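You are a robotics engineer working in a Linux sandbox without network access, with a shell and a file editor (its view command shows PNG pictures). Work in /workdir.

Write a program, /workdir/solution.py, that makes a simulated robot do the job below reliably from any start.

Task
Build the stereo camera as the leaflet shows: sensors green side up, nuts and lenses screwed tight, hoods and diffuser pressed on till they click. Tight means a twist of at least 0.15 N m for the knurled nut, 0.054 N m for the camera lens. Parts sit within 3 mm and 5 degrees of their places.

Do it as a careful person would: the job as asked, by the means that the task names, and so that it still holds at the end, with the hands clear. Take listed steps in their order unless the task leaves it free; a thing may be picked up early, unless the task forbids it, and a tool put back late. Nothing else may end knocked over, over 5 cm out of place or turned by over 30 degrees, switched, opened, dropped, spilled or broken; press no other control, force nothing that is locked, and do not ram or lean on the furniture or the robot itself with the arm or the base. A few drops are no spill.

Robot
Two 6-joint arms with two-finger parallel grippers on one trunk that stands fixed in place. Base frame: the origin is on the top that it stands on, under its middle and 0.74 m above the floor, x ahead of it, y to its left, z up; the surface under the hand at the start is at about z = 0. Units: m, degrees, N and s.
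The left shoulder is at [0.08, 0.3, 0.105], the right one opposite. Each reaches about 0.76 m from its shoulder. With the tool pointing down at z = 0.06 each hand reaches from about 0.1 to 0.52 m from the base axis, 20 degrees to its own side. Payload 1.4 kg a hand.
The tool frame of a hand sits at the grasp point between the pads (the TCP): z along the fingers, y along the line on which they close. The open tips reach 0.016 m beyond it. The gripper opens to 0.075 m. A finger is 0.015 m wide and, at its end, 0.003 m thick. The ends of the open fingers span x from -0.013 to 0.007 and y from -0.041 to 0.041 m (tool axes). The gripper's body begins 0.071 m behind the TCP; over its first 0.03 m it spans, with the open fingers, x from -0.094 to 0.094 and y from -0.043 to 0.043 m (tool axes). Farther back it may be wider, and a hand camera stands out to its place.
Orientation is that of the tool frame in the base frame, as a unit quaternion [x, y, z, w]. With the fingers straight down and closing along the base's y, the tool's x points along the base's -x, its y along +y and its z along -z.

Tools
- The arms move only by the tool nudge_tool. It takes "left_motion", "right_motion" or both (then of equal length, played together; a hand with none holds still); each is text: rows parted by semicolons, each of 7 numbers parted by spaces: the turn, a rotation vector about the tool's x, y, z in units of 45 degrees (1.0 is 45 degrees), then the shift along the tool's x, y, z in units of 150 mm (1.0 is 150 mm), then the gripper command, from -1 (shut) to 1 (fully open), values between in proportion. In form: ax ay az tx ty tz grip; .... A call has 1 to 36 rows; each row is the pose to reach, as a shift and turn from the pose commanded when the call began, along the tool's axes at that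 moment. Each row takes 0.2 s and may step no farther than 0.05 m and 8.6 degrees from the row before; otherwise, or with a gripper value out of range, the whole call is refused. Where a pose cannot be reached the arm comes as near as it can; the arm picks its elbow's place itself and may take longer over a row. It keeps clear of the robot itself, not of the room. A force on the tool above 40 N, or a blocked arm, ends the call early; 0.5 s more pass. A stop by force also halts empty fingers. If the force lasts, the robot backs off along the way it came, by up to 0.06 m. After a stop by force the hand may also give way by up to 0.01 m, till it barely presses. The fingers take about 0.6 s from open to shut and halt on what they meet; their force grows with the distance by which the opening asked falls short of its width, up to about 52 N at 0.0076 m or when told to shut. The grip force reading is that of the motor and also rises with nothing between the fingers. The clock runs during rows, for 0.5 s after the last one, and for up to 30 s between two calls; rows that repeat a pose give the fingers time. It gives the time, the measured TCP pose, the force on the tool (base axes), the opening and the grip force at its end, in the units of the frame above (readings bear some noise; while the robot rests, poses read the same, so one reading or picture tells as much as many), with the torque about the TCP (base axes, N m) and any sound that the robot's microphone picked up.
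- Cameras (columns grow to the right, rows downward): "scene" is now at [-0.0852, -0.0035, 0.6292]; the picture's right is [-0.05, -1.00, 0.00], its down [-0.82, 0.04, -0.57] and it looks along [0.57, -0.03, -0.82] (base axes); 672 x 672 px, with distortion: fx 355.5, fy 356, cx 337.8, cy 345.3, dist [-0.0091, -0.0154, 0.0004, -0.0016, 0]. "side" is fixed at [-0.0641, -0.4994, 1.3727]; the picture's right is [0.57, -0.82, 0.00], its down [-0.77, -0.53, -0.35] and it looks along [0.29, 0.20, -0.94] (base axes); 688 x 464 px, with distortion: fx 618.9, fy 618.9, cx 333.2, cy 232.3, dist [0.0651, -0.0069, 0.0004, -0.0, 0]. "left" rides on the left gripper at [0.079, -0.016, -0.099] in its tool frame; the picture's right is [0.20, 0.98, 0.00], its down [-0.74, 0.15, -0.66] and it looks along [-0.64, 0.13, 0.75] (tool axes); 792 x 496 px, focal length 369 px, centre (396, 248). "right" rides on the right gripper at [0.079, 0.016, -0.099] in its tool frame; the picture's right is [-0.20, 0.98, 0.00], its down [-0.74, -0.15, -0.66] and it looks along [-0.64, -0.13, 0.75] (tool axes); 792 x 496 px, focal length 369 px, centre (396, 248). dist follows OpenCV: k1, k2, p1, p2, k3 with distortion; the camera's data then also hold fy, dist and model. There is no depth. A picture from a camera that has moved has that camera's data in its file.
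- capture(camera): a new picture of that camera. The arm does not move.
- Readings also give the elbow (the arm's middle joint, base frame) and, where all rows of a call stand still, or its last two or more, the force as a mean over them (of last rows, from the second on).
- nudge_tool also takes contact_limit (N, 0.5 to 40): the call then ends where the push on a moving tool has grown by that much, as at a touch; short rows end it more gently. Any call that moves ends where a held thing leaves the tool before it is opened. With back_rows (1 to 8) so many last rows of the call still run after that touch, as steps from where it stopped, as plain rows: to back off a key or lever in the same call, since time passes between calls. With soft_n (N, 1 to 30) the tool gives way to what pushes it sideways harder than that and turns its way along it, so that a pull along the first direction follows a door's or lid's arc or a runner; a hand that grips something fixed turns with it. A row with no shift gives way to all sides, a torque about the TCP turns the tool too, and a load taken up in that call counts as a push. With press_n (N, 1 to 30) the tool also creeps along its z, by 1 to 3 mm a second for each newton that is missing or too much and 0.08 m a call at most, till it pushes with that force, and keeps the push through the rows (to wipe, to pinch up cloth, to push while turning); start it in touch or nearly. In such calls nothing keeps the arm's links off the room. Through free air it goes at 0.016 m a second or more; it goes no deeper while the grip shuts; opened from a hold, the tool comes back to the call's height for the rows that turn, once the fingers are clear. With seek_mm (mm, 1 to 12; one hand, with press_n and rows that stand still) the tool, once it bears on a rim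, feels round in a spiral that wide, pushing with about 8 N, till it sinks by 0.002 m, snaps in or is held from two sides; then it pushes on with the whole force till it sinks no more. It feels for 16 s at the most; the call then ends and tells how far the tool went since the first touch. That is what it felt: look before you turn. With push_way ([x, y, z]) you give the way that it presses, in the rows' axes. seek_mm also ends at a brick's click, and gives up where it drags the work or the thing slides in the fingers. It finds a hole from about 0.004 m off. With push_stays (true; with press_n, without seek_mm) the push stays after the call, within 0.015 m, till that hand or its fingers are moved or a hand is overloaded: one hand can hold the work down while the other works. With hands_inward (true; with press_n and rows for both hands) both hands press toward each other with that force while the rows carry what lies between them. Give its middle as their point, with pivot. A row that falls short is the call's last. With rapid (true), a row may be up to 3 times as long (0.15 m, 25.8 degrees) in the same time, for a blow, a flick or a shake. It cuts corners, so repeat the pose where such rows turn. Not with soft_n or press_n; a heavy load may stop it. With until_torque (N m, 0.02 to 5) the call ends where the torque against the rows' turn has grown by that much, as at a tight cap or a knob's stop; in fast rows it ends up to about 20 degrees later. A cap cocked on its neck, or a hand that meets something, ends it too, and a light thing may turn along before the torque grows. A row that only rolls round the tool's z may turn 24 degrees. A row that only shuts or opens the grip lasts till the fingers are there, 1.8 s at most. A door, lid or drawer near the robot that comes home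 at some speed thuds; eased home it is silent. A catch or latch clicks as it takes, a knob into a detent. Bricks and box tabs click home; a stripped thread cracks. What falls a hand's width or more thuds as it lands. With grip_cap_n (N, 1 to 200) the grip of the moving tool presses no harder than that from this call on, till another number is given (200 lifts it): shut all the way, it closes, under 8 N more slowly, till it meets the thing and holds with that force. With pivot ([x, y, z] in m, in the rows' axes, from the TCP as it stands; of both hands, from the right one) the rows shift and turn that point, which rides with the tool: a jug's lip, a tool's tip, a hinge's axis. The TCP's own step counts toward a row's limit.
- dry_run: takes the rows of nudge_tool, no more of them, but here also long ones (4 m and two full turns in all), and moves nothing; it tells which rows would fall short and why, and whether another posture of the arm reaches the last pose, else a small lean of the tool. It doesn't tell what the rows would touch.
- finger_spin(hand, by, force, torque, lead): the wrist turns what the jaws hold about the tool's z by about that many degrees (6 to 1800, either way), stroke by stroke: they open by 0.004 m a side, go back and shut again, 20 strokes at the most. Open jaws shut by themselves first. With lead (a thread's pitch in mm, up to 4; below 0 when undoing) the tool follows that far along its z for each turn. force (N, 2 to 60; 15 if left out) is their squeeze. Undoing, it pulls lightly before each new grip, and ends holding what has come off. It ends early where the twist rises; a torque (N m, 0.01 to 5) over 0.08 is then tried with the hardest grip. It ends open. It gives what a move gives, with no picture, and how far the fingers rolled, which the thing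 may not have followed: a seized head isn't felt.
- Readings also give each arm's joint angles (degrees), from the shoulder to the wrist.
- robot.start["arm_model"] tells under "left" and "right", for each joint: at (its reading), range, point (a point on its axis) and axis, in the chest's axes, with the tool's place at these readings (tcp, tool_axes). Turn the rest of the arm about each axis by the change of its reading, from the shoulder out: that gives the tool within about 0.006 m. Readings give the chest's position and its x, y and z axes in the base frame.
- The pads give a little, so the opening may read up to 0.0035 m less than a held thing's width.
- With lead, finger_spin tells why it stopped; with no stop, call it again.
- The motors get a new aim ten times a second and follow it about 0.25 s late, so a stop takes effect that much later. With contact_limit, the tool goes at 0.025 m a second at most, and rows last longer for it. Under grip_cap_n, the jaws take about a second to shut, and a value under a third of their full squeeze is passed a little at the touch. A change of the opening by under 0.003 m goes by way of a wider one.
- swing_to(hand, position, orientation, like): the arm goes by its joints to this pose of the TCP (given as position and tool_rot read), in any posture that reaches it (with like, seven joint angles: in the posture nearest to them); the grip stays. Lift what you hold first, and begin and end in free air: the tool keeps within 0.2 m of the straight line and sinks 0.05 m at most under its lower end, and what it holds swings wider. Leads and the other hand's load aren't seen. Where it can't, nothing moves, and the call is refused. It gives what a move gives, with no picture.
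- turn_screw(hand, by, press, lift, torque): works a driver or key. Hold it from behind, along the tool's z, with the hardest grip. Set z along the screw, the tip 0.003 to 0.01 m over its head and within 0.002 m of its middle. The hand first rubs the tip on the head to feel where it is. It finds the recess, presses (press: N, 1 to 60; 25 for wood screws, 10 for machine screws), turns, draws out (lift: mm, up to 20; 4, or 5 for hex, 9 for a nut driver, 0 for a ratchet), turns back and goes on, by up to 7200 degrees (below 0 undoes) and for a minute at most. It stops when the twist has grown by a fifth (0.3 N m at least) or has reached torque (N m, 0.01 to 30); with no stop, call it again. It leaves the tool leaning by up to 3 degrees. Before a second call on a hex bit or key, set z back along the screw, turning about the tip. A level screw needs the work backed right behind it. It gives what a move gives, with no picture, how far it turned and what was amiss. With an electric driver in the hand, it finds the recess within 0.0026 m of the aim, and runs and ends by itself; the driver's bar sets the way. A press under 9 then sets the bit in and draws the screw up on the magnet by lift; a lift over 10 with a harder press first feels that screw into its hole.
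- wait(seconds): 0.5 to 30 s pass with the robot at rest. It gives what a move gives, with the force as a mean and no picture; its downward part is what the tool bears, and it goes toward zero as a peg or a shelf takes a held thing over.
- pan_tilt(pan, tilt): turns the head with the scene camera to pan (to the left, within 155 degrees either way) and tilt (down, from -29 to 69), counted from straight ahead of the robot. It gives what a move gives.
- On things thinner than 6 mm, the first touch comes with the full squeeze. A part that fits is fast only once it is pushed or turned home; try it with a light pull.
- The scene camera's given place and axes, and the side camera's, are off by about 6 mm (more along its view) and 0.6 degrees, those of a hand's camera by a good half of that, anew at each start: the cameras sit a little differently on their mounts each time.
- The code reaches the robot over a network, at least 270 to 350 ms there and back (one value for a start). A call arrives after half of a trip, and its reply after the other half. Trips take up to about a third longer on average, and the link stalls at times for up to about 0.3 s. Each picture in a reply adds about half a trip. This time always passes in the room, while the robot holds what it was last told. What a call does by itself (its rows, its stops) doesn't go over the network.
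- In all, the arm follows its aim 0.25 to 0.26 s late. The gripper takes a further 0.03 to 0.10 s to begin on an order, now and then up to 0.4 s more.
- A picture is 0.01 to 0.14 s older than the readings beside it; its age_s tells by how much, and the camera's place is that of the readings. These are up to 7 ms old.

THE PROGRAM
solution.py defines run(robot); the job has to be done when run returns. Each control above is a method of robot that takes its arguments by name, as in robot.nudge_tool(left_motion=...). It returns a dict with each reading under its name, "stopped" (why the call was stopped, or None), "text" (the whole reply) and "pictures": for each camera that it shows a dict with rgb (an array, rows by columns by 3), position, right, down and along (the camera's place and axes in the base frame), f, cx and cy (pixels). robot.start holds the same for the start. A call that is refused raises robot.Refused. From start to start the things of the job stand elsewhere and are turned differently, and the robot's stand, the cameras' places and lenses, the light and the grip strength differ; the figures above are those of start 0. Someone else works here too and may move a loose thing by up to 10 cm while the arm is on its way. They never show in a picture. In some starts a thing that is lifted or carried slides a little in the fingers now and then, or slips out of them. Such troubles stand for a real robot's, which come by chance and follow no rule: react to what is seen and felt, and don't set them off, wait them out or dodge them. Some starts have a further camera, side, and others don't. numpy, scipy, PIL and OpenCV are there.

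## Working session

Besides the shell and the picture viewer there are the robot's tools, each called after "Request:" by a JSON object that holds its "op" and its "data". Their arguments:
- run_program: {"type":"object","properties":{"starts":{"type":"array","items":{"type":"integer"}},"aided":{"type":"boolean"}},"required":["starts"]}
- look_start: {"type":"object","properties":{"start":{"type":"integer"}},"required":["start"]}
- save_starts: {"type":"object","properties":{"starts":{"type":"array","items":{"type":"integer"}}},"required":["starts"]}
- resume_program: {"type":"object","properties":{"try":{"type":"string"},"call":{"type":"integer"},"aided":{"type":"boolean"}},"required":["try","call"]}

Start 0 reads:
time: 0.0
left_position: [0.3071, 0.2968, 0.1183]
left_tool_rot: [0.0, 1.0, -0.002, 0.0]
left_ft_force: [0.2, 0.7, -0.1]
left_wrist_torque: [0.01, 0.01, 0.0]
left_opening: 0.0751
left_grip_force: 0.0
left_joint angles: [0.5, 4.1, 0.0, 101.8, 74.0, 89.8, 0.5]
left_elbow: [0.0988, 0.3001, 0.3681]
right_position: [0.397, -0.2968, 0.1218]
right_tool_rot: [-0.006, 1.0, 0.003, -0.013]
right_ft_force: [0.5, 0.3, -0.2]
right_wrist_torque: [0.0, -0.01, 0.02]
right_opening: 0.0751
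right_grip_force: 0.0
right_joint angles: [0.4, 26.0, 0.0, 73.6, 81.9, 89.6, -0.3]
right_elbow: [0.1961, -0.2991, 0.3422]
chest position: [-0.0001, 0.0001, 0.105]
chest axes: [[1.0, 0.0, 0.0], [0.0, 1.0, 0.0], [0.0, 0.0, 1.0]]
head pan, tilt: [-2.7, 55.5]
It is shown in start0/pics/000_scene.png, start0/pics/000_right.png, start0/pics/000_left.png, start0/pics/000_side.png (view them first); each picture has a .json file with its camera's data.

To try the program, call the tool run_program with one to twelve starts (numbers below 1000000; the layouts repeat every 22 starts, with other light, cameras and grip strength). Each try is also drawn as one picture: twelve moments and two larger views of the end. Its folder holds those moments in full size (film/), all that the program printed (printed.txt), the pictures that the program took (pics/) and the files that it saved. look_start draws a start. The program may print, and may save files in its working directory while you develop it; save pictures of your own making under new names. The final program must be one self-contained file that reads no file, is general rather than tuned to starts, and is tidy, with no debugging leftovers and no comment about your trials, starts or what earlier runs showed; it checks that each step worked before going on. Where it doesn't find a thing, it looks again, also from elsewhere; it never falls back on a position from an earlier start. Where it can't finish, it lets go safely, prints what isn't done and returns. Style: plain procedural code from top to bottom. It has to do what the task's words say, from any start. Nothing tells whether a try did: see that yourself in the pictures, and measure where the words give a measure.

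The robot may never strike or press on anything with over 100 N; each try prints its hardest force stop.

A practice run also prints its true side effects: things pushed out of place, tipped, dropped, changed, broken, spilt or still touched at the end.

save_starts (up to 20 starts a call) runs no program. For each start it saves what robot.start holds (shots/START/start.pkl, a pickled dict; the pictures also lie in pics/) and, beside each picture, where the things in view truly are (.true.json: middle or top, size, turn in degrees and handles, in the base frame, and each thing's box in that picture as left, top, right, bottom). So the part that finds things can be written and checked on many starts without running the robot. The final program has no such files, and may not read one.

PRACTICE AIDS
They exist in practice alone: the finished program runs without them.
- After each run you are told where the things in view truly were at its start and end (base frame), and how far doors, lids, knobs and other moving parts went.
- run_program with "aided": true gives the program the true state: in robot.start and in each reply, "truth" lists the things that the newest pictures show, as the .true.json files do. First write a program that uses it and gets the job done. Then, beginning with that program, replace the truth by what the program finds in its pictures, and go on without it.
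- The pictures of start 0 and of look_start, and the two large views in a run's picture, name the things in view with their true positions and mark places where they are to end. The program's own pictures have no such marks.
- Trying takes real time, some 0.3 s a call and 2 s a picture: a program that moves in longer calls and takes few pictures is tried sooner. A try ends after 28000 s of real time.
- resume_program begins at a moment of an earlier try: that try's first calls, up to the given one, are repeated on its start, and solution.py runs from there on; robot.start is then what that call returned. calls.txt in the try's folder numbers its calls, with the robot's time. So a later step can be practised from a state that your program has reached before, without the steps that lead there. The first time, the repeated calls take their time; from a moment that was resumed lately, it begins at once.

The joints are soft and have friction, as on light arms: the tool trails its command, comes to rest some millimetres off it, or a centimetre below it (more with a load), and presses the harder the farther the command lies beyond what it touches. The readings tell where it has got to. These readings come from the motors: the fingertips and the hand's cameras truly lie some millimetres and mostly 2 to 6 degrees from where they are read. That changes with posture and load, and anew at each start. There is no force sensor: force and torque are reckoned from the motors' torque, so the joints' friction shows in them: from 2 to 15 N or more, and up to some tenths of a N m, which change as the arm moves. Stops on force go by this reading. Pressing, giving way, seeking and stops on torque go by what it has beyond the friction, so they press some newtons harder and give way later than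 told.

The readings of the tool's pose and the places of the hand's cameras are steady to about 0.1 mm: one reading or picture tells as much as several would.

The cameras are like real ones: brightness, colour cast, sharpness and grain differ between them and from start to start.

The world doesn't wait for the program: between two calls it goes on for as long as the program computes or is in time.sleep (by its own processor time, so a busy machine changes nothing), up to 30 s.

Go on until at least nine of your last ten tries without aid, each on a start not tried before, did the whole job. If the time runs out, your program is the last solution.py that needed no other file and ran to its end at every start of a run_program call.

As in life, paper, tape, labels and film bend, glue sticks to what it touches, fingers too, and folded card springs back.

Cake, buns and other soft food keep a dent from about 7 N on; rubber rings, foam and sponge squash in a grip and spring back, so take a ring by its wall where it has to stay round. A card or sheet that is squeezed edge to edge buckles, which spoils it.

```bash
cd /workdir; ls -laR . | head -100; nproc; free -g; python3 -c "import cv2, scipy, numpy; print(cv2.__version__, scipy.__version__, numpy.__version__)"; python3 --version; pip list 2>/dev/null
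```

```text
.:
total 16
drwxr-xr-x  4 agent agent 4096 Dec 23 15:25 .
drwxr-xr-x 22 root  root  4096 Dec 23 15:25 ..
drwxr-xr-x  2 agent agent 4096 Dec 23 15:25 pics
drwxr-xr-x  3 agent agent 4096 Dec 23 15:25 start0

./pics:
total 8
drwxr-xr-x 2 agent agent 4096 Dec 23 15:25 .
drwxr-xr-x 4 agent agent 4096 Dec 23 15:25 ..

./start0:
total 12
drwxr-xr-x 3 agent agent 4096 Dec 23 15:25 .
drwxr-xr-x 4 agent agent 4096 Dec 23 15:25 ..
drwxr-xr-x 2 agent agent 4096 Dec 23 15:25 pics

./start0/pics:
total 2004
drwxr-xr-x 2 agent agent   4096 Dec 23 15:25 .
drwxr-xr-x 3 agent agent   4096 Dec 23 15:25 ..
-rw-r--r-- 1 agent agent    196 Jan  1  1970 000_left.json
-rw-r--r-- 1 agent agent 503978 Jan  1  1970 000_left.png
-rw-r--r-- 1 agent agent    198 Jan  1  1970 000_right.json
-rw-r--r-- 1 agent agent 560797 Jan  1  1970 000_right.png
-rw-r--r-- 1 agent agent    280 Jan  1  1970 000_scene.json
-rw-r--r-- 1 agent agent 533428 Jan  1  1970 000_scene.png
-rw-r--r-- 1 agent agent    274 Jan  1  1970 000_side.json
-rw-r--r-- 1 agent agent 420904 Jan  1  1970 000_side.png
2
               total        used        free      shared  buff/cache   available
Mem:               3           0           3           0           0           3
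Swap:              0           0           0
4.12.0 1.16.1 2.3.5
Python 3.13.15
```

View /workdir/start0/pics/000_scene.png

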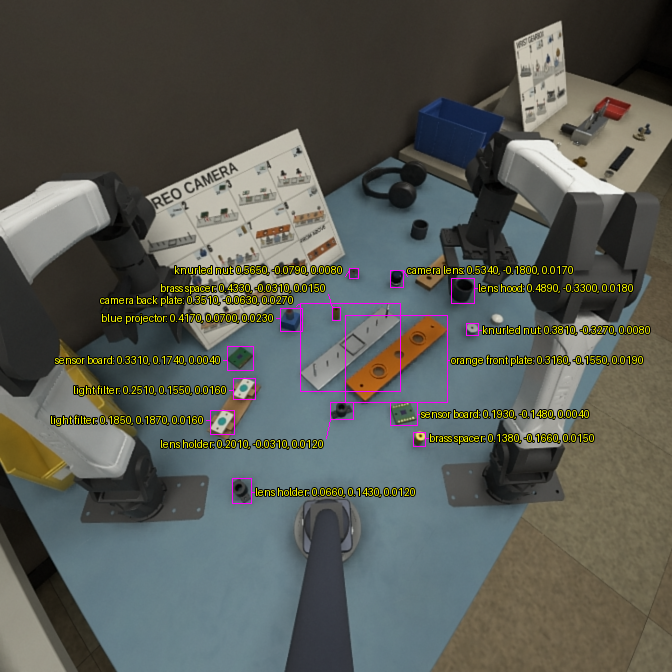

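View /workdir/start0/pics/000_right.png

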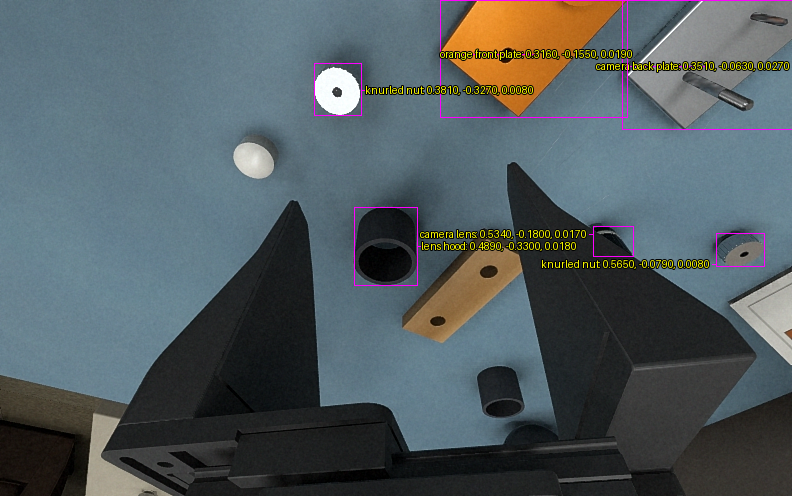

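View /workdir/start0/pics/000_left.png

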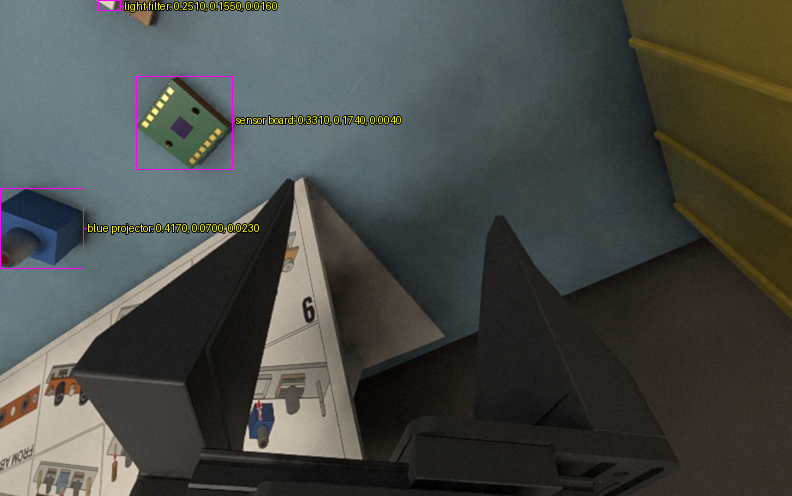

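View /workdir/start0/pics/000_side.png

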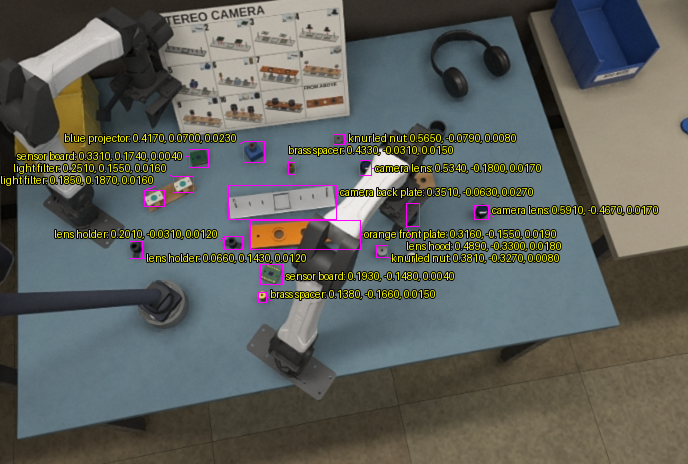

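Request:
{"op": "save_starts", "data": {"starts": [0,1,2,3,4,5,6,7,8,9,10,11,12,13,14,15,16,17,18,19]}}

```text
shots/0: start.pkl, pics/000_scene.true.json, pics/000_right.true.json, pics/000_left.true.json, pics/000_side.true.json
shots/1: start.pkl, pics/000_scene.true.json, pics/000_right.true.json, pics/000_left.true.json, pics/000_side.true.json
shots/2: start.pkl, pics/000_scene.true.json, pics/000_right.true.json, pics/000_left.true.json, pics/000_side.true.json
shots/3: start.pkl, pics/000_scene.true.json, pics/000_right.true.json, pics/000_left.true.json, pics/000_side.true.json
shots/4: start.pkl, pics/000_scene.true.json, pics/000_right.true.json, pics/000_left.true.json, pics/000_side.true.json
shots/5: start.pkl, pics/000_scene.true.json, pics/000_right.true.json, pics/000_left.true.json, pics/000_side.true.json
shots/6: start.pkl, pics/000_scene.true.json, pics/000_right.true.json, pics/000_left.true.json, pics/000_side.true.json
shots/7: start.pkl, pics/000_scene.true.json, pics/000_right.true.json, pics/000_left.true.json, pics/000_side.true.json
shots/8: start.pkl, pics/000_scene.true.json, pics/000_right.true.json, pics/000_left.true.json, pics/000_side.true.json
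shots/9: start.pkl, pics/000_scene.true.json, pics/000_right.true.json, pics/000_left.true.json, pics/000_side.true.json
shots/10: start.pkl, pics/000_scene.true.json, pics/000_right.true.json, pics/000_left.true.json, pics/000_side.true.json
shots/11: start.pkl, pics/000_scene.true.json, pics/000_right.true.json, pics/000_left.true.json, pics/000_side.true.json
shots/12: start.pkl, pics/000_scene.true.json, pics/000_right.true.json, pics/000_left.true.json, pics/000_side.true.json
shots/13: start.pkl, pics/000_scene.true.json, pics/000_right.true.json, pics/000_left.true.json, pics/000_side.true.json
shots/14: start.pkl, pics/000_scene.true.json, pics/000_right.true.json, pics/000_left.true.json, pics/000_side.true.json
shots/15: start.pkl, pics/000_scene.true.json, pics/000_right.true.json, pics/000_left.true.json, pics/000_side.true.json
shots/16: start.pkl, pics/000_scene.true.json, pics/000_right.true.json, pics/000_left.true.json, pics/000_side.true.json
shots/17: start.pkl, pics/000_scene.true.json, pics/000_right.true.json, pics/000_left.true.json, pics/000_side.true.json
shots/18: start.pkl, pics/000_scene.true.json, pics/000_right.true.json, pics/000_left.true.json, pics/000_side.true.json
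shots/19: start.pkl, pics/000_scene.true.json, pics/000_right.true.json, pics/000_left.true.json, pics/000_side.true.json
```

```bash
cd /workdir; cat start0/pics/*.json; ls -R shots | head -50
```

```text
{"position": [0.2279, 0.281, 0.218], "right": [-0.2031, 0.9791, -0.005], "down": [0.7379, 0.1564, 0.6566], "along": [0.6437, 0.1297, -0.7542], "f": 369.3, "cx": 396.0, "cy": 248.0, "age_s": 0.037}{"position": [0.32, -0.2822, 0.2234], "right": [0.1906, 0.9817, -0.0007], "down": [0.7567, -0.1466, 0.6372], "along": [0.6254, -0.122, -0.7707], "f": 369.3, "cx": 396.0, "cy": 248.0, "age_s": 0.026}{"position": [-0.0852, -0.0035, 0.6292], "right": [-0.0474, -0.9989, 0.0], "down": [-0.8227, 0.039, -0.5671], "along": [0.5665, -0.0269, -0.8236], "f": 355.5, "cx": 337.8, "cy": 345.3, "fy": 356.0, "dist": [-0.0091, -0.0154, 0.0004, -0.0016, 0], "model": "radial", "age_s": 0.021}{"position": [-0.0641, -0.4994, 1.3727], "right": [0.566, -0.8244, 0.0], "down": [-0.7726, -0.5304, -0.349], "along": [0.2877, 0.1975, -0.9371], "f": 618.9, "cx": 333.2, "cy": 232.3, "fy": 618.9, "dist": [0.0651, -0.0069, 0.0004, -0.0, 0], "model": "radial", "age_s": 0.022}shots:
0
1
10
11
12
13
14
15
16
17
18
19
2
3
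4
5
6
7
8
9

shots/0:
pics
start.pkl

shots/0/pics:
000_left.json
000_left.png
000_left.true.json
000_right.json
000_right.png
000_right.true.json
000_scene.json
000_scene.png
000_scene.true.json
000_side.json
000_side.png
000_side.true.json

shots/1:
pics
start.pkl

shots/1/pics:
000_left.json
000_left.png
000_left.true.json
000_right.json
000_right.png
```

```bash
cd /workdir; for f in shots/0/pics/*.true.json; do echo $f; python3 -c "
import json,sys
d=json.load(open('$f'))
print(type(d))
for t in (d if isinstance(d,list) else d.items()): print(t)
"; done; python3 -c "
import pickle
d=pickle.load(open('shots/0/start.pkl','rb'))
for k,v in d.items():
    if k=='pictures':
        for c,p in v.items(): print(c,{a:(b if a!='rgb' else b.shape) for a,b in p.items()})
    else: print(k,repr(v))
"
```

```text
shots/0/pics/000_left.true.json
<class 'dict'>
('time_s', 0.0)
('things', [{'name': 'camera back plate', 'centre': [0.351, -0.063, 0.027], 'size': [0.252, 0.056, 0.054], 'yaw': 132.0, 'tilt': 0, 'foot_top_z': [0.0, 0.054]}, {'name': 'sensor board', 'centre': [0.193, -0.148, 0.004], 'size': [0.04, 0.036, 0.008], 'yaw': 102.0, 'tilt': 0, 'foot_top_z': [0.0, 0.008]}, {'name': 'light filter', 'centre': [0.185, 0.187, 0.016], 'size': [0.04, 0.024, 0.004], 'yaw': -26.0, 'tilt': 0, 'foot_top_z': [0.014, 0.018]}, {'name': 'lens holder', 'centre': [0.066, 0.143, 0.012], 'size': [0.04, 0.021, 0.024], 'yaw': -147.0, 'tilt': 0, 'foot_top_z': [0.0, 0.024]}, {'name': 'brass spacer', 'centre': [0.138, -0.166, 0.015], 'size': [0.016, 0.016, 0.029], 'yaw': 133.0, 'tilt': 0, 'foot_top_z': [0.0, 0.029]}, {'name': 'sensor board', 'centre': [0.331, 0.174, 0.004], 'size': [0.04, 0.036, 0.008], 'yaw': 141.0, 'tilt': 0, 'foot_top_z': [0.0, 0.008], 'box': [136, 76, 232, 169]}, {'name': 'light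 filter', 'centre': [0.251, 0.155, 0.016], 'size': [0.04, 0.024, 0.004], 'yaw': -26.0, 'tilt': 0, 'foot_top_z': [0.014, 0.018], 'box': [98, 0, 120, 10]}, {'name': 'lens holder', 'centre': [0.201, -0.031, 0.012], 'size': [0.04, 0.021, 0.024], 'yaw': 110.0, 'tilt': 0, 'foot_top_z': [0.0, 0.024]}, {'name': 'brass spacer', 'centre': [0.433, -0.031, 0.015], 'size': [0.016, 0.016, 0.029], 'yaw': -70.0, 'tilt': 0, 'foot_top_z': [0.0, 0.029]}, {'name': 'blue projector', 'centre': [0.417, 0.07, 0.023], 'size': [0.034, 0.034, 0.046], 'yaw': 68.0, 'tilt': 0, 'foot_top_z': [0.0, 0.046], 'box': [0, 188, 83, 268]}, {'name': 'orange front plate', 'centre': [0.316, -0.155, 0.019], 'size': [0.252, 0.056, 0.009], 'yaw': -50.0, 'tilt': 0, 'foot_top_z': [0.014, 0.023]}, {'name': 'knurled nut', 'centre': [0.565, -0.079, 0.008], 'size': [0.024, 0.024, 0.015], 'yaw': -174.0, 'tilt': 0, 'foot_top_z': [0.0, 0.015]}, {'name': 'camera lens', 'centre': [0.591, -0.467, 0.017], 'size': [0.028, 0.028, 0.033], 'yaw': -57.0, 'tilt': 0, 'foot_top_z': [0.0, 0.033]}, {'name': 'lens hood', 'centre': [0.489, -0.33, 0.018], 'size': [0.043, 0.043, 0.036], 'yaw': -67.0, 'tilt': 0, 'foot_top_z': [0.0, 0.036]}, {'name': 'knurled nut', 'centre': [0.381, -0.327, 0.008], 'size': [0.024, 0.024, 0.015], 'yaw': 139.0, 'tilt': 0, 'foot_top_z': [0.0, 0.015]}, {'name': 'camera lens', 'centre': [0.534, -0.18, 0.017], 'size': [0.028, 0.028, 0.033], 'yaw': 114.0, 'tilt': 0, 'foot_top_z': [0.0, 0.033]}])
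shots/0/pics/000_right.true.json
<class 'dict'>
('time_s', 0.0)
('things', [{'name': 'camera back plate', 'centre': [0.351, -0.063, 0.027], 'size': [0.252, 0.056, 0.054], 'yaw': 132.0, 'tilt': 0, 'foot_top_z': [0.0, 0.054], 'box': [622, 0, 792, 129]}, {'name': 'sensor board', 'centre': [0.193, -0.148, 0.004], 'size': [0.04, 0.036, 0.008], 'yaw': 102.0, 'tilt': 0, 'foot_top_z': [0.0, 0.008]}, {'name': 'light filter', 'centre': [0.185, 0.187, 0.016], 'size': [0.04, 0.024, 0.004], 'yaw': -26.0, 'tilt': 0, 'foot_top_z': [0.014, 0.018]}, {'name': 'lens holder', 'centre': [0.066, 0.143, 0.012], 'size': [0.04, 0.021, 0.024], 'yaw': -147.0, 'tilt': 0, 'foot_top_z': [0.0, 0.024]}, {'name': 'brass spacer', 'centre': [0.138, -0.166, 0.015], 'size': [0.016, 0.016, 0.029], 'yaw': 133.0, 'tilt': 0, 'foot_top_z': [0.0, 0.029]}, {'name': 'sensor board', 'centre': [0.331, 0.174, 0.004], 'size': [0.04, 0.036, 0.008], 'yaw': 141.0, 'tilt': 0, 'foot_top_z': [0.0, 0.008]}, {'name': 'light filter', 'centre': [0.251, 0.155, 0.016], 'size': [0.04, 0.024, 0.004], 'yaw': -26.0, 'tilt': 0, 'foot_top_z': [0.014, 0.018]}, {'name': 'lens holder', 'centre': [0.201, -0.031, 0.012], 'size': [0.04, 0.021, 0.024], 'yaw': 110.0, 'tilt': 0, 'foot_top_z': [0.0, 0.024]}, {'name': 'brass spacer', 'centre': [0.433, -0.031, 0.015], 'size': [0.016, 0.016, 0.029], 'yaw': -70.0, 'tilt': 0, 'foot_top_z': [0.0, 0.029]}, {'name': 'blue projector', 'centre': [0.417, 0.07, 0.023], 'size': [0.034, 0.034, 0.046], 'yaw': 68.0, 'tilt': 0, 'foot_top_z': [0.0, 0.046]}, {'name': 'orange front plate', 'centre': [0.316, -0.155, 0.019], 'size': [0.252, 0.056, 0.009], 'yaw': -50.0, 'tilt': 0, 'foot_top_z': [0.014, 0.023], 'box': [440, 0, 627, 117]}, {'name': 'knurled nut', 'centre': [0.565, -0.079, 0.008], 'size': [0.024, 0.024, 0.015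], 'yaw': -174.0, 'tilt': 0, 'foot_top_z': [0.0, 0.015], 'box': [716, 233, 764, 266]}, {'name': 'camera lens', 'centre': [0.591, -0.467, 0.017], 'size': [0.028, 0.028, 0.033], 'yaw': -57.0, 'tilt': 0, 'foot_top_z': [0.0, 0.033]}, {'name': 'lens hood', 'centre': [0.489, -0.33, 0.018], 'size': [0.043, 0.043, 0.036], 'yaw': -67.0, 'tilt': 0, 'foot_top_z': [0.0, 0.036], 'box': [354, 207, 417, 285]}, {'name': 'knurled nut', 'centre': [0.381, -0.327, 0.008], 'size': [0.024, 0.024, 0.015], 'yaw': 139.0, 'tilt': 0, 'foot_top_z': [0.0, 0.015], 'box': [314, 63, 361, 115]}, {'name': 'camera lens', 'centre': [0.534, -0.18, 0.017], 'size': [0.028, 0.028, 0.033], 'yaw': 114.0, 'tilt': 0, 'foot_top_z': [0.0, 0.033], 'box': [593, 226, 633, 256]}])
shots/0/pics/000_scene.true.json
<class 'dict'>
('time_s', 0.0)
('things', [{'name': 'camera back plate', 'centre': [0.351, -0.063, 0.027], 'size': [0.252, 0.056, 0.054], 'yaw': 132.0, 'tilt': 0, 'foot_top_z': [0.0, 0.054], 'box': [300, 303, 400, 391]}, {'name': 'sensor board', 'centre': [0.193, -0.148, 0.004], 'size': [0.04, 0.036, 0.008], 'yaw': 102.0, 'tilt': 0, 'foot_top_z': [0.0, 0.008], 'box': [390, 402, 417, 425]}, {'name': 'light filter', 'centre': [0.185, 0.187, 0.016], 'size': [0.04, 0.024, 0.004], 'yaw': -26.0, 'tilt': 0, 'foot_top_z': [0.014, 0.018], 'box': [210, 410, 234, 434]}, {'name': 'lens holder', 'centre': [0.066, 0.143, 0.012], 'size': [0.04, 0.021, 0.024], 'yaw': -147.0, 'tilt': 0, 'foot_top_z': [0.0, 0.024], 'box': [232, 478, 251, 503]}, {'name': 'brass spacer', 'centre': [0.138, -0.166, 0.015], 'size': [0.016, 0.016, 0.029], 'yaw': 133.0, 'tilt': 0, 'foot_top_z': [0.0, 0.029], 'box': [413, 432, 425, 446]}, {'name': 'sensor board', 'centre': [0.331, 0.174, 0.004], 'size': [0.04, 0.036, 0.008], 'yaw': 141.0, 'tilt': 0, 'foot_top_z':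 [0.0, 0.008], 'box': [227, 346, 253, 370]}, {'name': 'light filter', 'centre': [0.251, 0.155, 0.016], 'size': [0.04, 0.024, 0.004], 'yaw': -26.0, 'tilt': 0, 'foot_top_z': [0.014, 0.018], 'box': [233, 378, 255, 399]}, {'name': 'lens holder', 'centre': [0.201, -0.031, 0.012], 'size': [0.04, 0.021, 0.024], 'yaw': 110.0, 'tilt': 0, 'foot_top_z': [0.0, 0.024], 'box': [330, 402, 353, 419]}, {'name': 'brass spacer', 'centre': [0.433, -0.031, 0.015], 'size': [0.016, 0.016, 0.029], 'yaw': -70.0, 'tilt': 0, 'foot_top_z': [0.0, 0.029], 'box': [332, 307, 340, 320]}, {'name': 'blue projector', 'centre': [0.417, 0.07, 0.023], 'size': [0.034, 0.034, 0.046], 'yaw': 68.0, 'tilt': 0, 'foot_top_z': [0.0, 0.046], 'box': [280, 308, 302, 331]}, {'name': 'orange front plate', 'centre': [0.316, -0.155, 0.019], 'size': [0.252, 0.056, 0.009], 'yaw': -50.0, 'tilt': 0, 'foot_top_z': [0.014, 0.023], 'box': [345, 315, 447, 402]}, {'name': 'knurled nut', 'centre': [0.565, -0.079, 0.008], 'size': [0.024, 0.024, 0.015], 'yaw': -174.0, 'tilt': 0, 'foot_top_z': [0.0, 0.015], 'box': [349, 268, 358, 278]}, {'name': 'camera lens', 'centre': [0.591, -0.467, 0.017], 'size': [0.028, 0.028, 0.033], 'yaw': -57.0, 'tilt': 0, 'foot_top_z': [0.0, 0.033]}, {'name': 'lens hood', 'centre': [0.489, -0.33, 0.018], 'size': [0.043, 0.043, 0.036], 'yaw': -67.0, 'tilt': 0, 'foot_top_z': [0.0, 0.036], 'box': [451, 278, 474, 303]}, {'name': 'knurled nut', 'centre': [0.381, -0.327, 0.008], 'size': [0.024, 0.024, 0.015], 'yaw': 139.0, 'tilt': 0, 'foot_top_z': [0.0, 0.015], 'box': [466, 323, 478, 335]}, {'name': 'camera lens', 'centre': [0.534, -0.18, 0.017], 'size': [0.028, 0.028, 0.033], 'yaw': 114.0, 'tilt': 0, 'foot_top_z': [0.0, 0.033], 'box': [390, 270, 403, 287]}])
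shots/0/pics/000_side.true.json
<class 'dict'>
('time_s', 0.0)
('things', [{'name': 'camera back plate', 'centre': [0.351, -0.063, 0.027], 'size': [0.252, 0.056, 0.054], 'yaw': 132.0, 'tilt': 0, 'foot_top_z': [0.0, 0.054], 'box': [228, 185, 336, 219]}, {'name': 'sensor board', 'centre': [0.193, -0.148, 0.004], 'size': [0.04, 0.036, 0.008], 'yaw': 102.0, 'tilt': 0, 'foot_top_z': [0.0, 0.008], 'box': [260, 264, 282, 284]}, {'name': 'light filter', 'centre': [0.185, 0.187, 0.016], 'size': [0.04, 0.024, 0.004], 'yaw': -26.0, 'tilt': 0, 'foot_top_z': [0.014, 0.018], 'box': [144, 190, 164, 206]}, {'name': 'lens holder', 'centre': [0.066, 0.143, 0.012], 'size': [0.04, 0.021, 0.024], 'yaw': -147.0, 'tilt': 0, 'foot_top_z': [0.0, 0.024], 'box': [129, 241, 142, 258]}, {'name': 'brass spacer', 'centre': [0.138, -0.166, 0.015], 'size': [0.016, 0.016, 0.029], 'yaw': 133.0, 'tilt': 0, 'foot_top_z': [0.0, 0.029], 'box': [258, 292, 266, 302]}, {'name': 'sensor board', 'centre': [0.331, 0.174, 0.004], 'size': [0.04, 0.036, 0.008], 'yaw': 141.0, 'tilt': 0, 'foot_top_z': [0.0, 0.008], 'box': [189, 149, 208, 167]}, {'name': 'light filter', 'centre': [0.251, 0.155, 0.016], 'size': [0.04, 0.024, 0.004], 'yaw': -26.0, 'tilt': 0, 'foot_top_z': [0.014, 0.018], 'box': [173, 176, 193, 192]}, {'name': 'lens holder', 'centre': [0.201, -0.031, 0.012], 'size': [0.04, 0.021, 0.024], 'yaw': 110.0, 'tilt': 0, 'foot_top_z': [0.0, 0.024], 'box': [224, 236, 242, 249]}, {'name': 'brass spacer', 'centre': [0.433, -0.031, 0.015], 'size': [0.016, 0.016, 0.029], 'yaw': -70.0, 'tilt': 0, 'foot_top_z': [0.0, 0.029], 'box': [288, 162, 295, 174]}, {'name': 'blue projector', 'centre': [0.417, 0.07, 0.023], 'size': [0.034, 0.034, 0.046], 'yaw': 68.0, 'tilt': 0, 'foot_top_z': [0.0, 0.046], 'box': [243, 141, 264, 162]},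 {'name': 'orange front plate', 'centre': [0.316, -0.155, 0.019], 'size': [0.252, 0.056, 0.009], 'yaw': -50.0, 'tilt': 0, 'foot_top_z': [0.014, 0.023], 'box': [250, 220, 360, 249]}, {'name': 'knurled nut', 'centre': [0.565, -0.079, 0.008], 'size': [0.024, 0.024, 0.015], 'yaw': -174.0, 'tilt': 0, 'foot_top_z': [0.0, 0.015], 'box': [333, 134, 344, 144]}, {'name': 'camera lens', 'centre': [0.591, -0.467, 0.017], 'size': [0.028, 0.028, 0.033], 'yaw': -57.0, 'tilt': 0, 'foot_top_z': [0.0, 0.033], 'box': [474, 205, 488, 219]}, {'name': 'lens hood', 'centre': [0.489, -0.33, 0.018], 'size': [0.043, 0.043, 0.036], 'yaw': -67.0, 'tilt': 0, 'foot_top_z': [0.0, 0.036], 'box': [406, 203, 419, 226]}, {'name': 'knurled nut', 'centre': [0.381, -0.327, 0.008], 'size': [0.024, 0.024, 0.015], 'yaw': 139.0, 'tilt': 0, 'foot_top_z': [0.0, 0.015], 'box': [376, 245, 387, 257]}, {'name': 'camera lens', 'centre': [0.534, -0.18, 0.017], 'size': [0.028, 0.028, 0.033], 'yaw': 114.0, 'tilt': 0, 'foot_top_z': [0.0, 0.033], 'box': [359, 160, 371, 175]}])
stopped None
text 'time: 0.0\nleft_position: [0.3071, 0.2968, 0.1183]\nleft_tool_rot: [0.0, 1.0, -0.002, 0.0]\nleft_ft_force: [0.2, 0.7, -0.1]\nleft_wrist_torque: [0.01, 0.01, 0.0]\nleft_opening: 0.0751\nleft_grip_force: 0.0\nleft_joint angles: [0.5, 4.1, 0.0, 101.8, 74.0, 89.8, 0.5]\nleft_elbow: [0.0988, 0.3001, 0.3681]\nright_position: [0.397, -0.2968, 0.1218]\nright_tool_rot: [-0.006, 1.0, 0.003, -0.013]\nright_ft_force: [0.5, 0.3, -0.2]\nright_wrist_torque: [0.0, -0.01, 0.02]\nright_opening: 0.0751\nright_grip_force: 0.0\nright_joint angles: [0.4, 26.0, 0.0, 73.6, 81.9, 89.6, -0.3]\nright_elbow: [0.1961, -0.2991, 0.3422]\nchest position: [-0.0001, 0.0001, 0.105]\nchest axes: [[1.0, 0.0, 0.0], [0.0, 1.0, 0.0], [0.0, 0.0, 1.0]]\nhead pan, tilt: [-2.7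, 55.5]'
time 0.0
left_position [0.3071, 0.2968, 0.1183]
left_tool_rot [0.0, 1.0, -0.002, 0.0]
left_ft_force [0.2, 0.7, -0.1]
left_wrist_torque [0.01, 0.01, 0.0]
left_opening 0.0751
left_grip_force 0.0
left_joint angles [0.5, 4.1, 0.0, 101.8, 74.0, 89.8, 0.5]
left_elbow [0.0988, 0.3001, 0.3681]
right_position [0.397, -0.2968, 0.1218]
right_tool_rot [-0.006, 1.0, 0.003, -0.013]
right_ft_force [0.5, 0.3, -0.2]
right_wrist_torque [0.0, -0.01, 0.02]
right_opening 0.0751
right_grip_force 0.0
right_joint angles [0.4, 26.0, 0.0, 73.6, 81.9, 89.6, -0.3]
right_elbow [0.1961, -0.2991, 0.3422]
chest position [-0.0001, 0.0001, 0.105]
chest axes [[1.0, 0.0, 0.0], [0.0, 1.0, 0.0], [0.0, 0.0, 1.0]]
head pan, tilt [-2.7, 55.5]
scene {'position': array([-0.0852, -0.0035,  0.6292]), 'right': array([-0.0474, -0.9989,  0.    ]), 'down': array([-0.8227,  0.039 , -0.5671]), 'along': array([ 0.5665, -0.0269, -0.8236]), 'f': 355.5, 'cx': 337.8, 'cy': 345.3, 'fy': 356.0, 'dist': array([-0.0091, -0.0154,  0.0004, -0.0016,  0.    ]), 'model': 'radial', 'age_s': 0.021, 'rgb': (672, 672, 3)}
right {'position': array([ 0.32  , -0.2822,  0.2234]), 'right': array([ 1.906e-01,  9.817e-01, -7.000e-04]), 'down': array([ 0.7567, -0.1466,  0.6372]), 'along': array([ 0.6254, -0.122 , -0.7707]), 'f': 369.3, 'cx': 396.0, 'cy': 248.0, 'age_s': 0.026, 'rgb': (496, 792, 3)}
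left {'position': array([0.2279, 0.281 , 0.218 ]), 'right': array([-0.2031,  0.9791, -0.005 ]), 'down': array([0.7379, 0.1564, 0.6566]), 'along': array([ 0.6437,  0.1297, -0.7542]), 'f': 369.3, 'cx': 396.0, 'cy': 248.0, 'age_s': 0.037, 'rgb': (496, 792, 3)}
side {'position': array([-0.0641, -0.4994,  1.3727]), 'right': array([ 0.566 , -0.8244,  0.    ]), 'down': array([-0.7726, -0.5304, -0.349 ]), 'along': array([ 0.2877,  0.1975, -0.9371]), 'f': 618.9, 'cx': 333.2, 'cy': 232.3, 'fy': 618.9, 'dist': array([ 0.0651, -0.0069,  0.0004, -0.    ,  0.    ]), 'model': 'radial', 'age_s': 0.022, 'rgb': (464, 688, 3)}
arm_model {'left': {'at': [0.51, 4.14, 0.0, 101.8, 74.03, 89.82, 0.51], 'range': [[-148.0, 173.0], [-88.0, 118.0], [0.0, 0.0], [2.0, 175.0], [-88.0, 88.0], [2.0, 178.0], [-118.0, 118.0]], 'point': [[0.06, 0.3, -0.0409], [0.08, 0.2998, 0.0], [0.08, 0.2998, 0.0], [0.0991, 0.2996, 0.2633], [0.3511, 0.2974, 0.2538], [0.3906, 0.2971, 0.1798], [0.3512, 0.2973, 0.1445]], 'axis': [[0.0, 0.0, -1.0], [0.0089, 1.0, 0.0], [0.0, 0.0, 0.0], [0.0089, 1.0, 0.0], [0.0089, 1.0, 0.0], [1.0, -0.0089, 0.0005], [-0.0005, 0.0032, 1.0]], 'slides': [False, False, False, False, False, False, False], 'tcp': [0.3072, 0.2969, 0.0134], 'tool_axes': [[-1.0, 0.0, -0.0005], [0.0, 1.0, -0.0032], [0.0005, -0.0032, -1.0]]}, 'right': {'at': [0.4, 25.97, 0.0, 73.55, 81.94, 89.64, -0.3], 'range': [[-148.0, 173.0], [-88.0, 118.0], [0.0, 0.0], [2.0, 175.0], [-88.0, 88.0], [2.0, 178.0], [-118.0, 118.0]], 'point': [[0.06, -0.3, -0.0409], [0.08, -0.2998, 0.0], [0.08, -0.2998, 0.0], [0.1956, -0.299, 0.2374], [0.4471, -0.2973, 0.256], [0.4847, -0.297, 0.181], [0.4443, -0.2971, 0.1468]], 'axis': [[0.0, 0.0, 1.0], [-0.007, 1.0, 0.0], [0.0, 0.0, 0.0], [-0.007, 1.0, 0.0], [-0.007, 1.0, 0.0], [-0.9997, -0.007, 0.0256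], [-0.0256, 0.0061, -0.9997]], 'slides': [False, False, False, False, False, False, False], 'tcp': [0.397, -0.2968, 0.0169], 'tool_axes': [[-0.9996, -0.0122, 0.0255], [-0.012, 0.9999, 0.0064], [-0.0256, 0.0061, -0.9997]]}}
```

Request:
{"op": "save_starts", "data": {"starts": [20,21,22,23,24,25,26,27,28,29,30,31,32,33,34,35,36,37,38,39]}}

```text
shots/20: start.pkl, pics/000_scene.true.json, pics/000_right.true.json, pics/000_left.true.json, pics/000_side.true.json
shots/21: start.pkl, pics/000_scene.true.json, pics/000_right.true.json, pics/000_left.true.json, pics/000_side.true.json
shots/22: start.pkl, pics/000_scene.true.json, pics/000_right.true.json, pics/000_left.true.json, pics/000_side.true.json
shots/23: start.pkl, pics/000_scene.true.json, pics/000_right.true.json, pics/000_left.true.json, pics/000_side.true.json
shots/24: start.pkl, pics/000_scene.true.json, pics/000_right.true.json, pics/000_left.true.json, pics/000_side.true.json
shots/25: start.pkl, pics/000_scene.true.json, pics/000_right.true.json, pics/000_left.true.json, pics/000_side.true.json
shots/26: start.pkl, pics/000_scene.true.json, pics/000_right.true.json, pics/000_left.true.json, pics/000_side.true.json
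shots/27: start.pkl, pics/000_scene.true.json, pics/000_right.true.json, pics/000_left.true.json, pics/000_side.true.json
shots/28: start.pkl, pics/000_scene.true.json, pics/000_right.true.json, pics/000_left.true.json, pics/000_side.true.json
shots/29: start.pkl, pics/000_scene.true.json, pics/000_right.true.json, pics/000_left.true.json, pics/000_side.true.json
shots/30: start.pkl, pics/000_scene.true.json, pics/000_right.true.json, pics/000_left.true.json, pics/000_side.true.json
shots/31: start.pkl, pics/000_scene.true.json, pics/000_right.true.json, pics/000_left.true.json, pics/000_side.true.json
shots/32: start.pkl, pics/000_scene.true.json, pics/000_right.true.json, pics/000_left.true.json, pics/000_side.true.json
shots/33: start.pkl, pics/000_scene.true.json, pics/000_right.true.json, pics/000_left.true.json, pics/000_side.true.json
shots/34: start.pkl, pics/000_scene.true.json, pics/000_right.true.json, pics/000_left.true.json, pics/000_side.true.json
shots/35: start.pkl, pics/000_scene.true.json, pics/000_right.true.json, pics/000_left.true.json, pics/000_side.true.json
shots/36: start.pkl, pics/000_scene.true.json, pics/000_right.true.json, pics/000_left.true.json, pics/000_side.true.json
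shots/37: start.pkl, pics/000_scene.true.json, pics/000_right.true.json, pics/000_left.true.json, pics/000_side.true.json
shots/38: start.pkl, pics/000_scene.true.json, pics/000_right.true.json, pics/000_left.true.json, pics/000_side.true.json
shots/39: start.pkl, pics/000_scene.true.json, pics/000_right.true.json, pics/000_left.true.json, pics/000_side.true.json
```

```bash
cd /workdir; mkdir -p dev view; cat > dev/montage.py <<'E'
import pickle,sys,numpy as np,cv2
def load(s): return pickle.load(open(f'/workdir/shots/{s}/start.pkl','rb'))
if __name__=='__main__':
    for k in range(0,24,6):
        ims=[]
        for s in range(k,k+6):
            im=load(s)['pictures']['scene']['rgb'][:,:,::-1].copy()
            cv2.putText(im,str(s),(10,30),0,1,(0,255,255),2)
            ims.append(im)
        cv2.imwrite(f'/workdir/view/m{k}.png',np.vstack([np.hstack(ims[:3]),np.hstack(ims[3:])]))
E
python3 dev/montage.py
```

```text
(no output)
```

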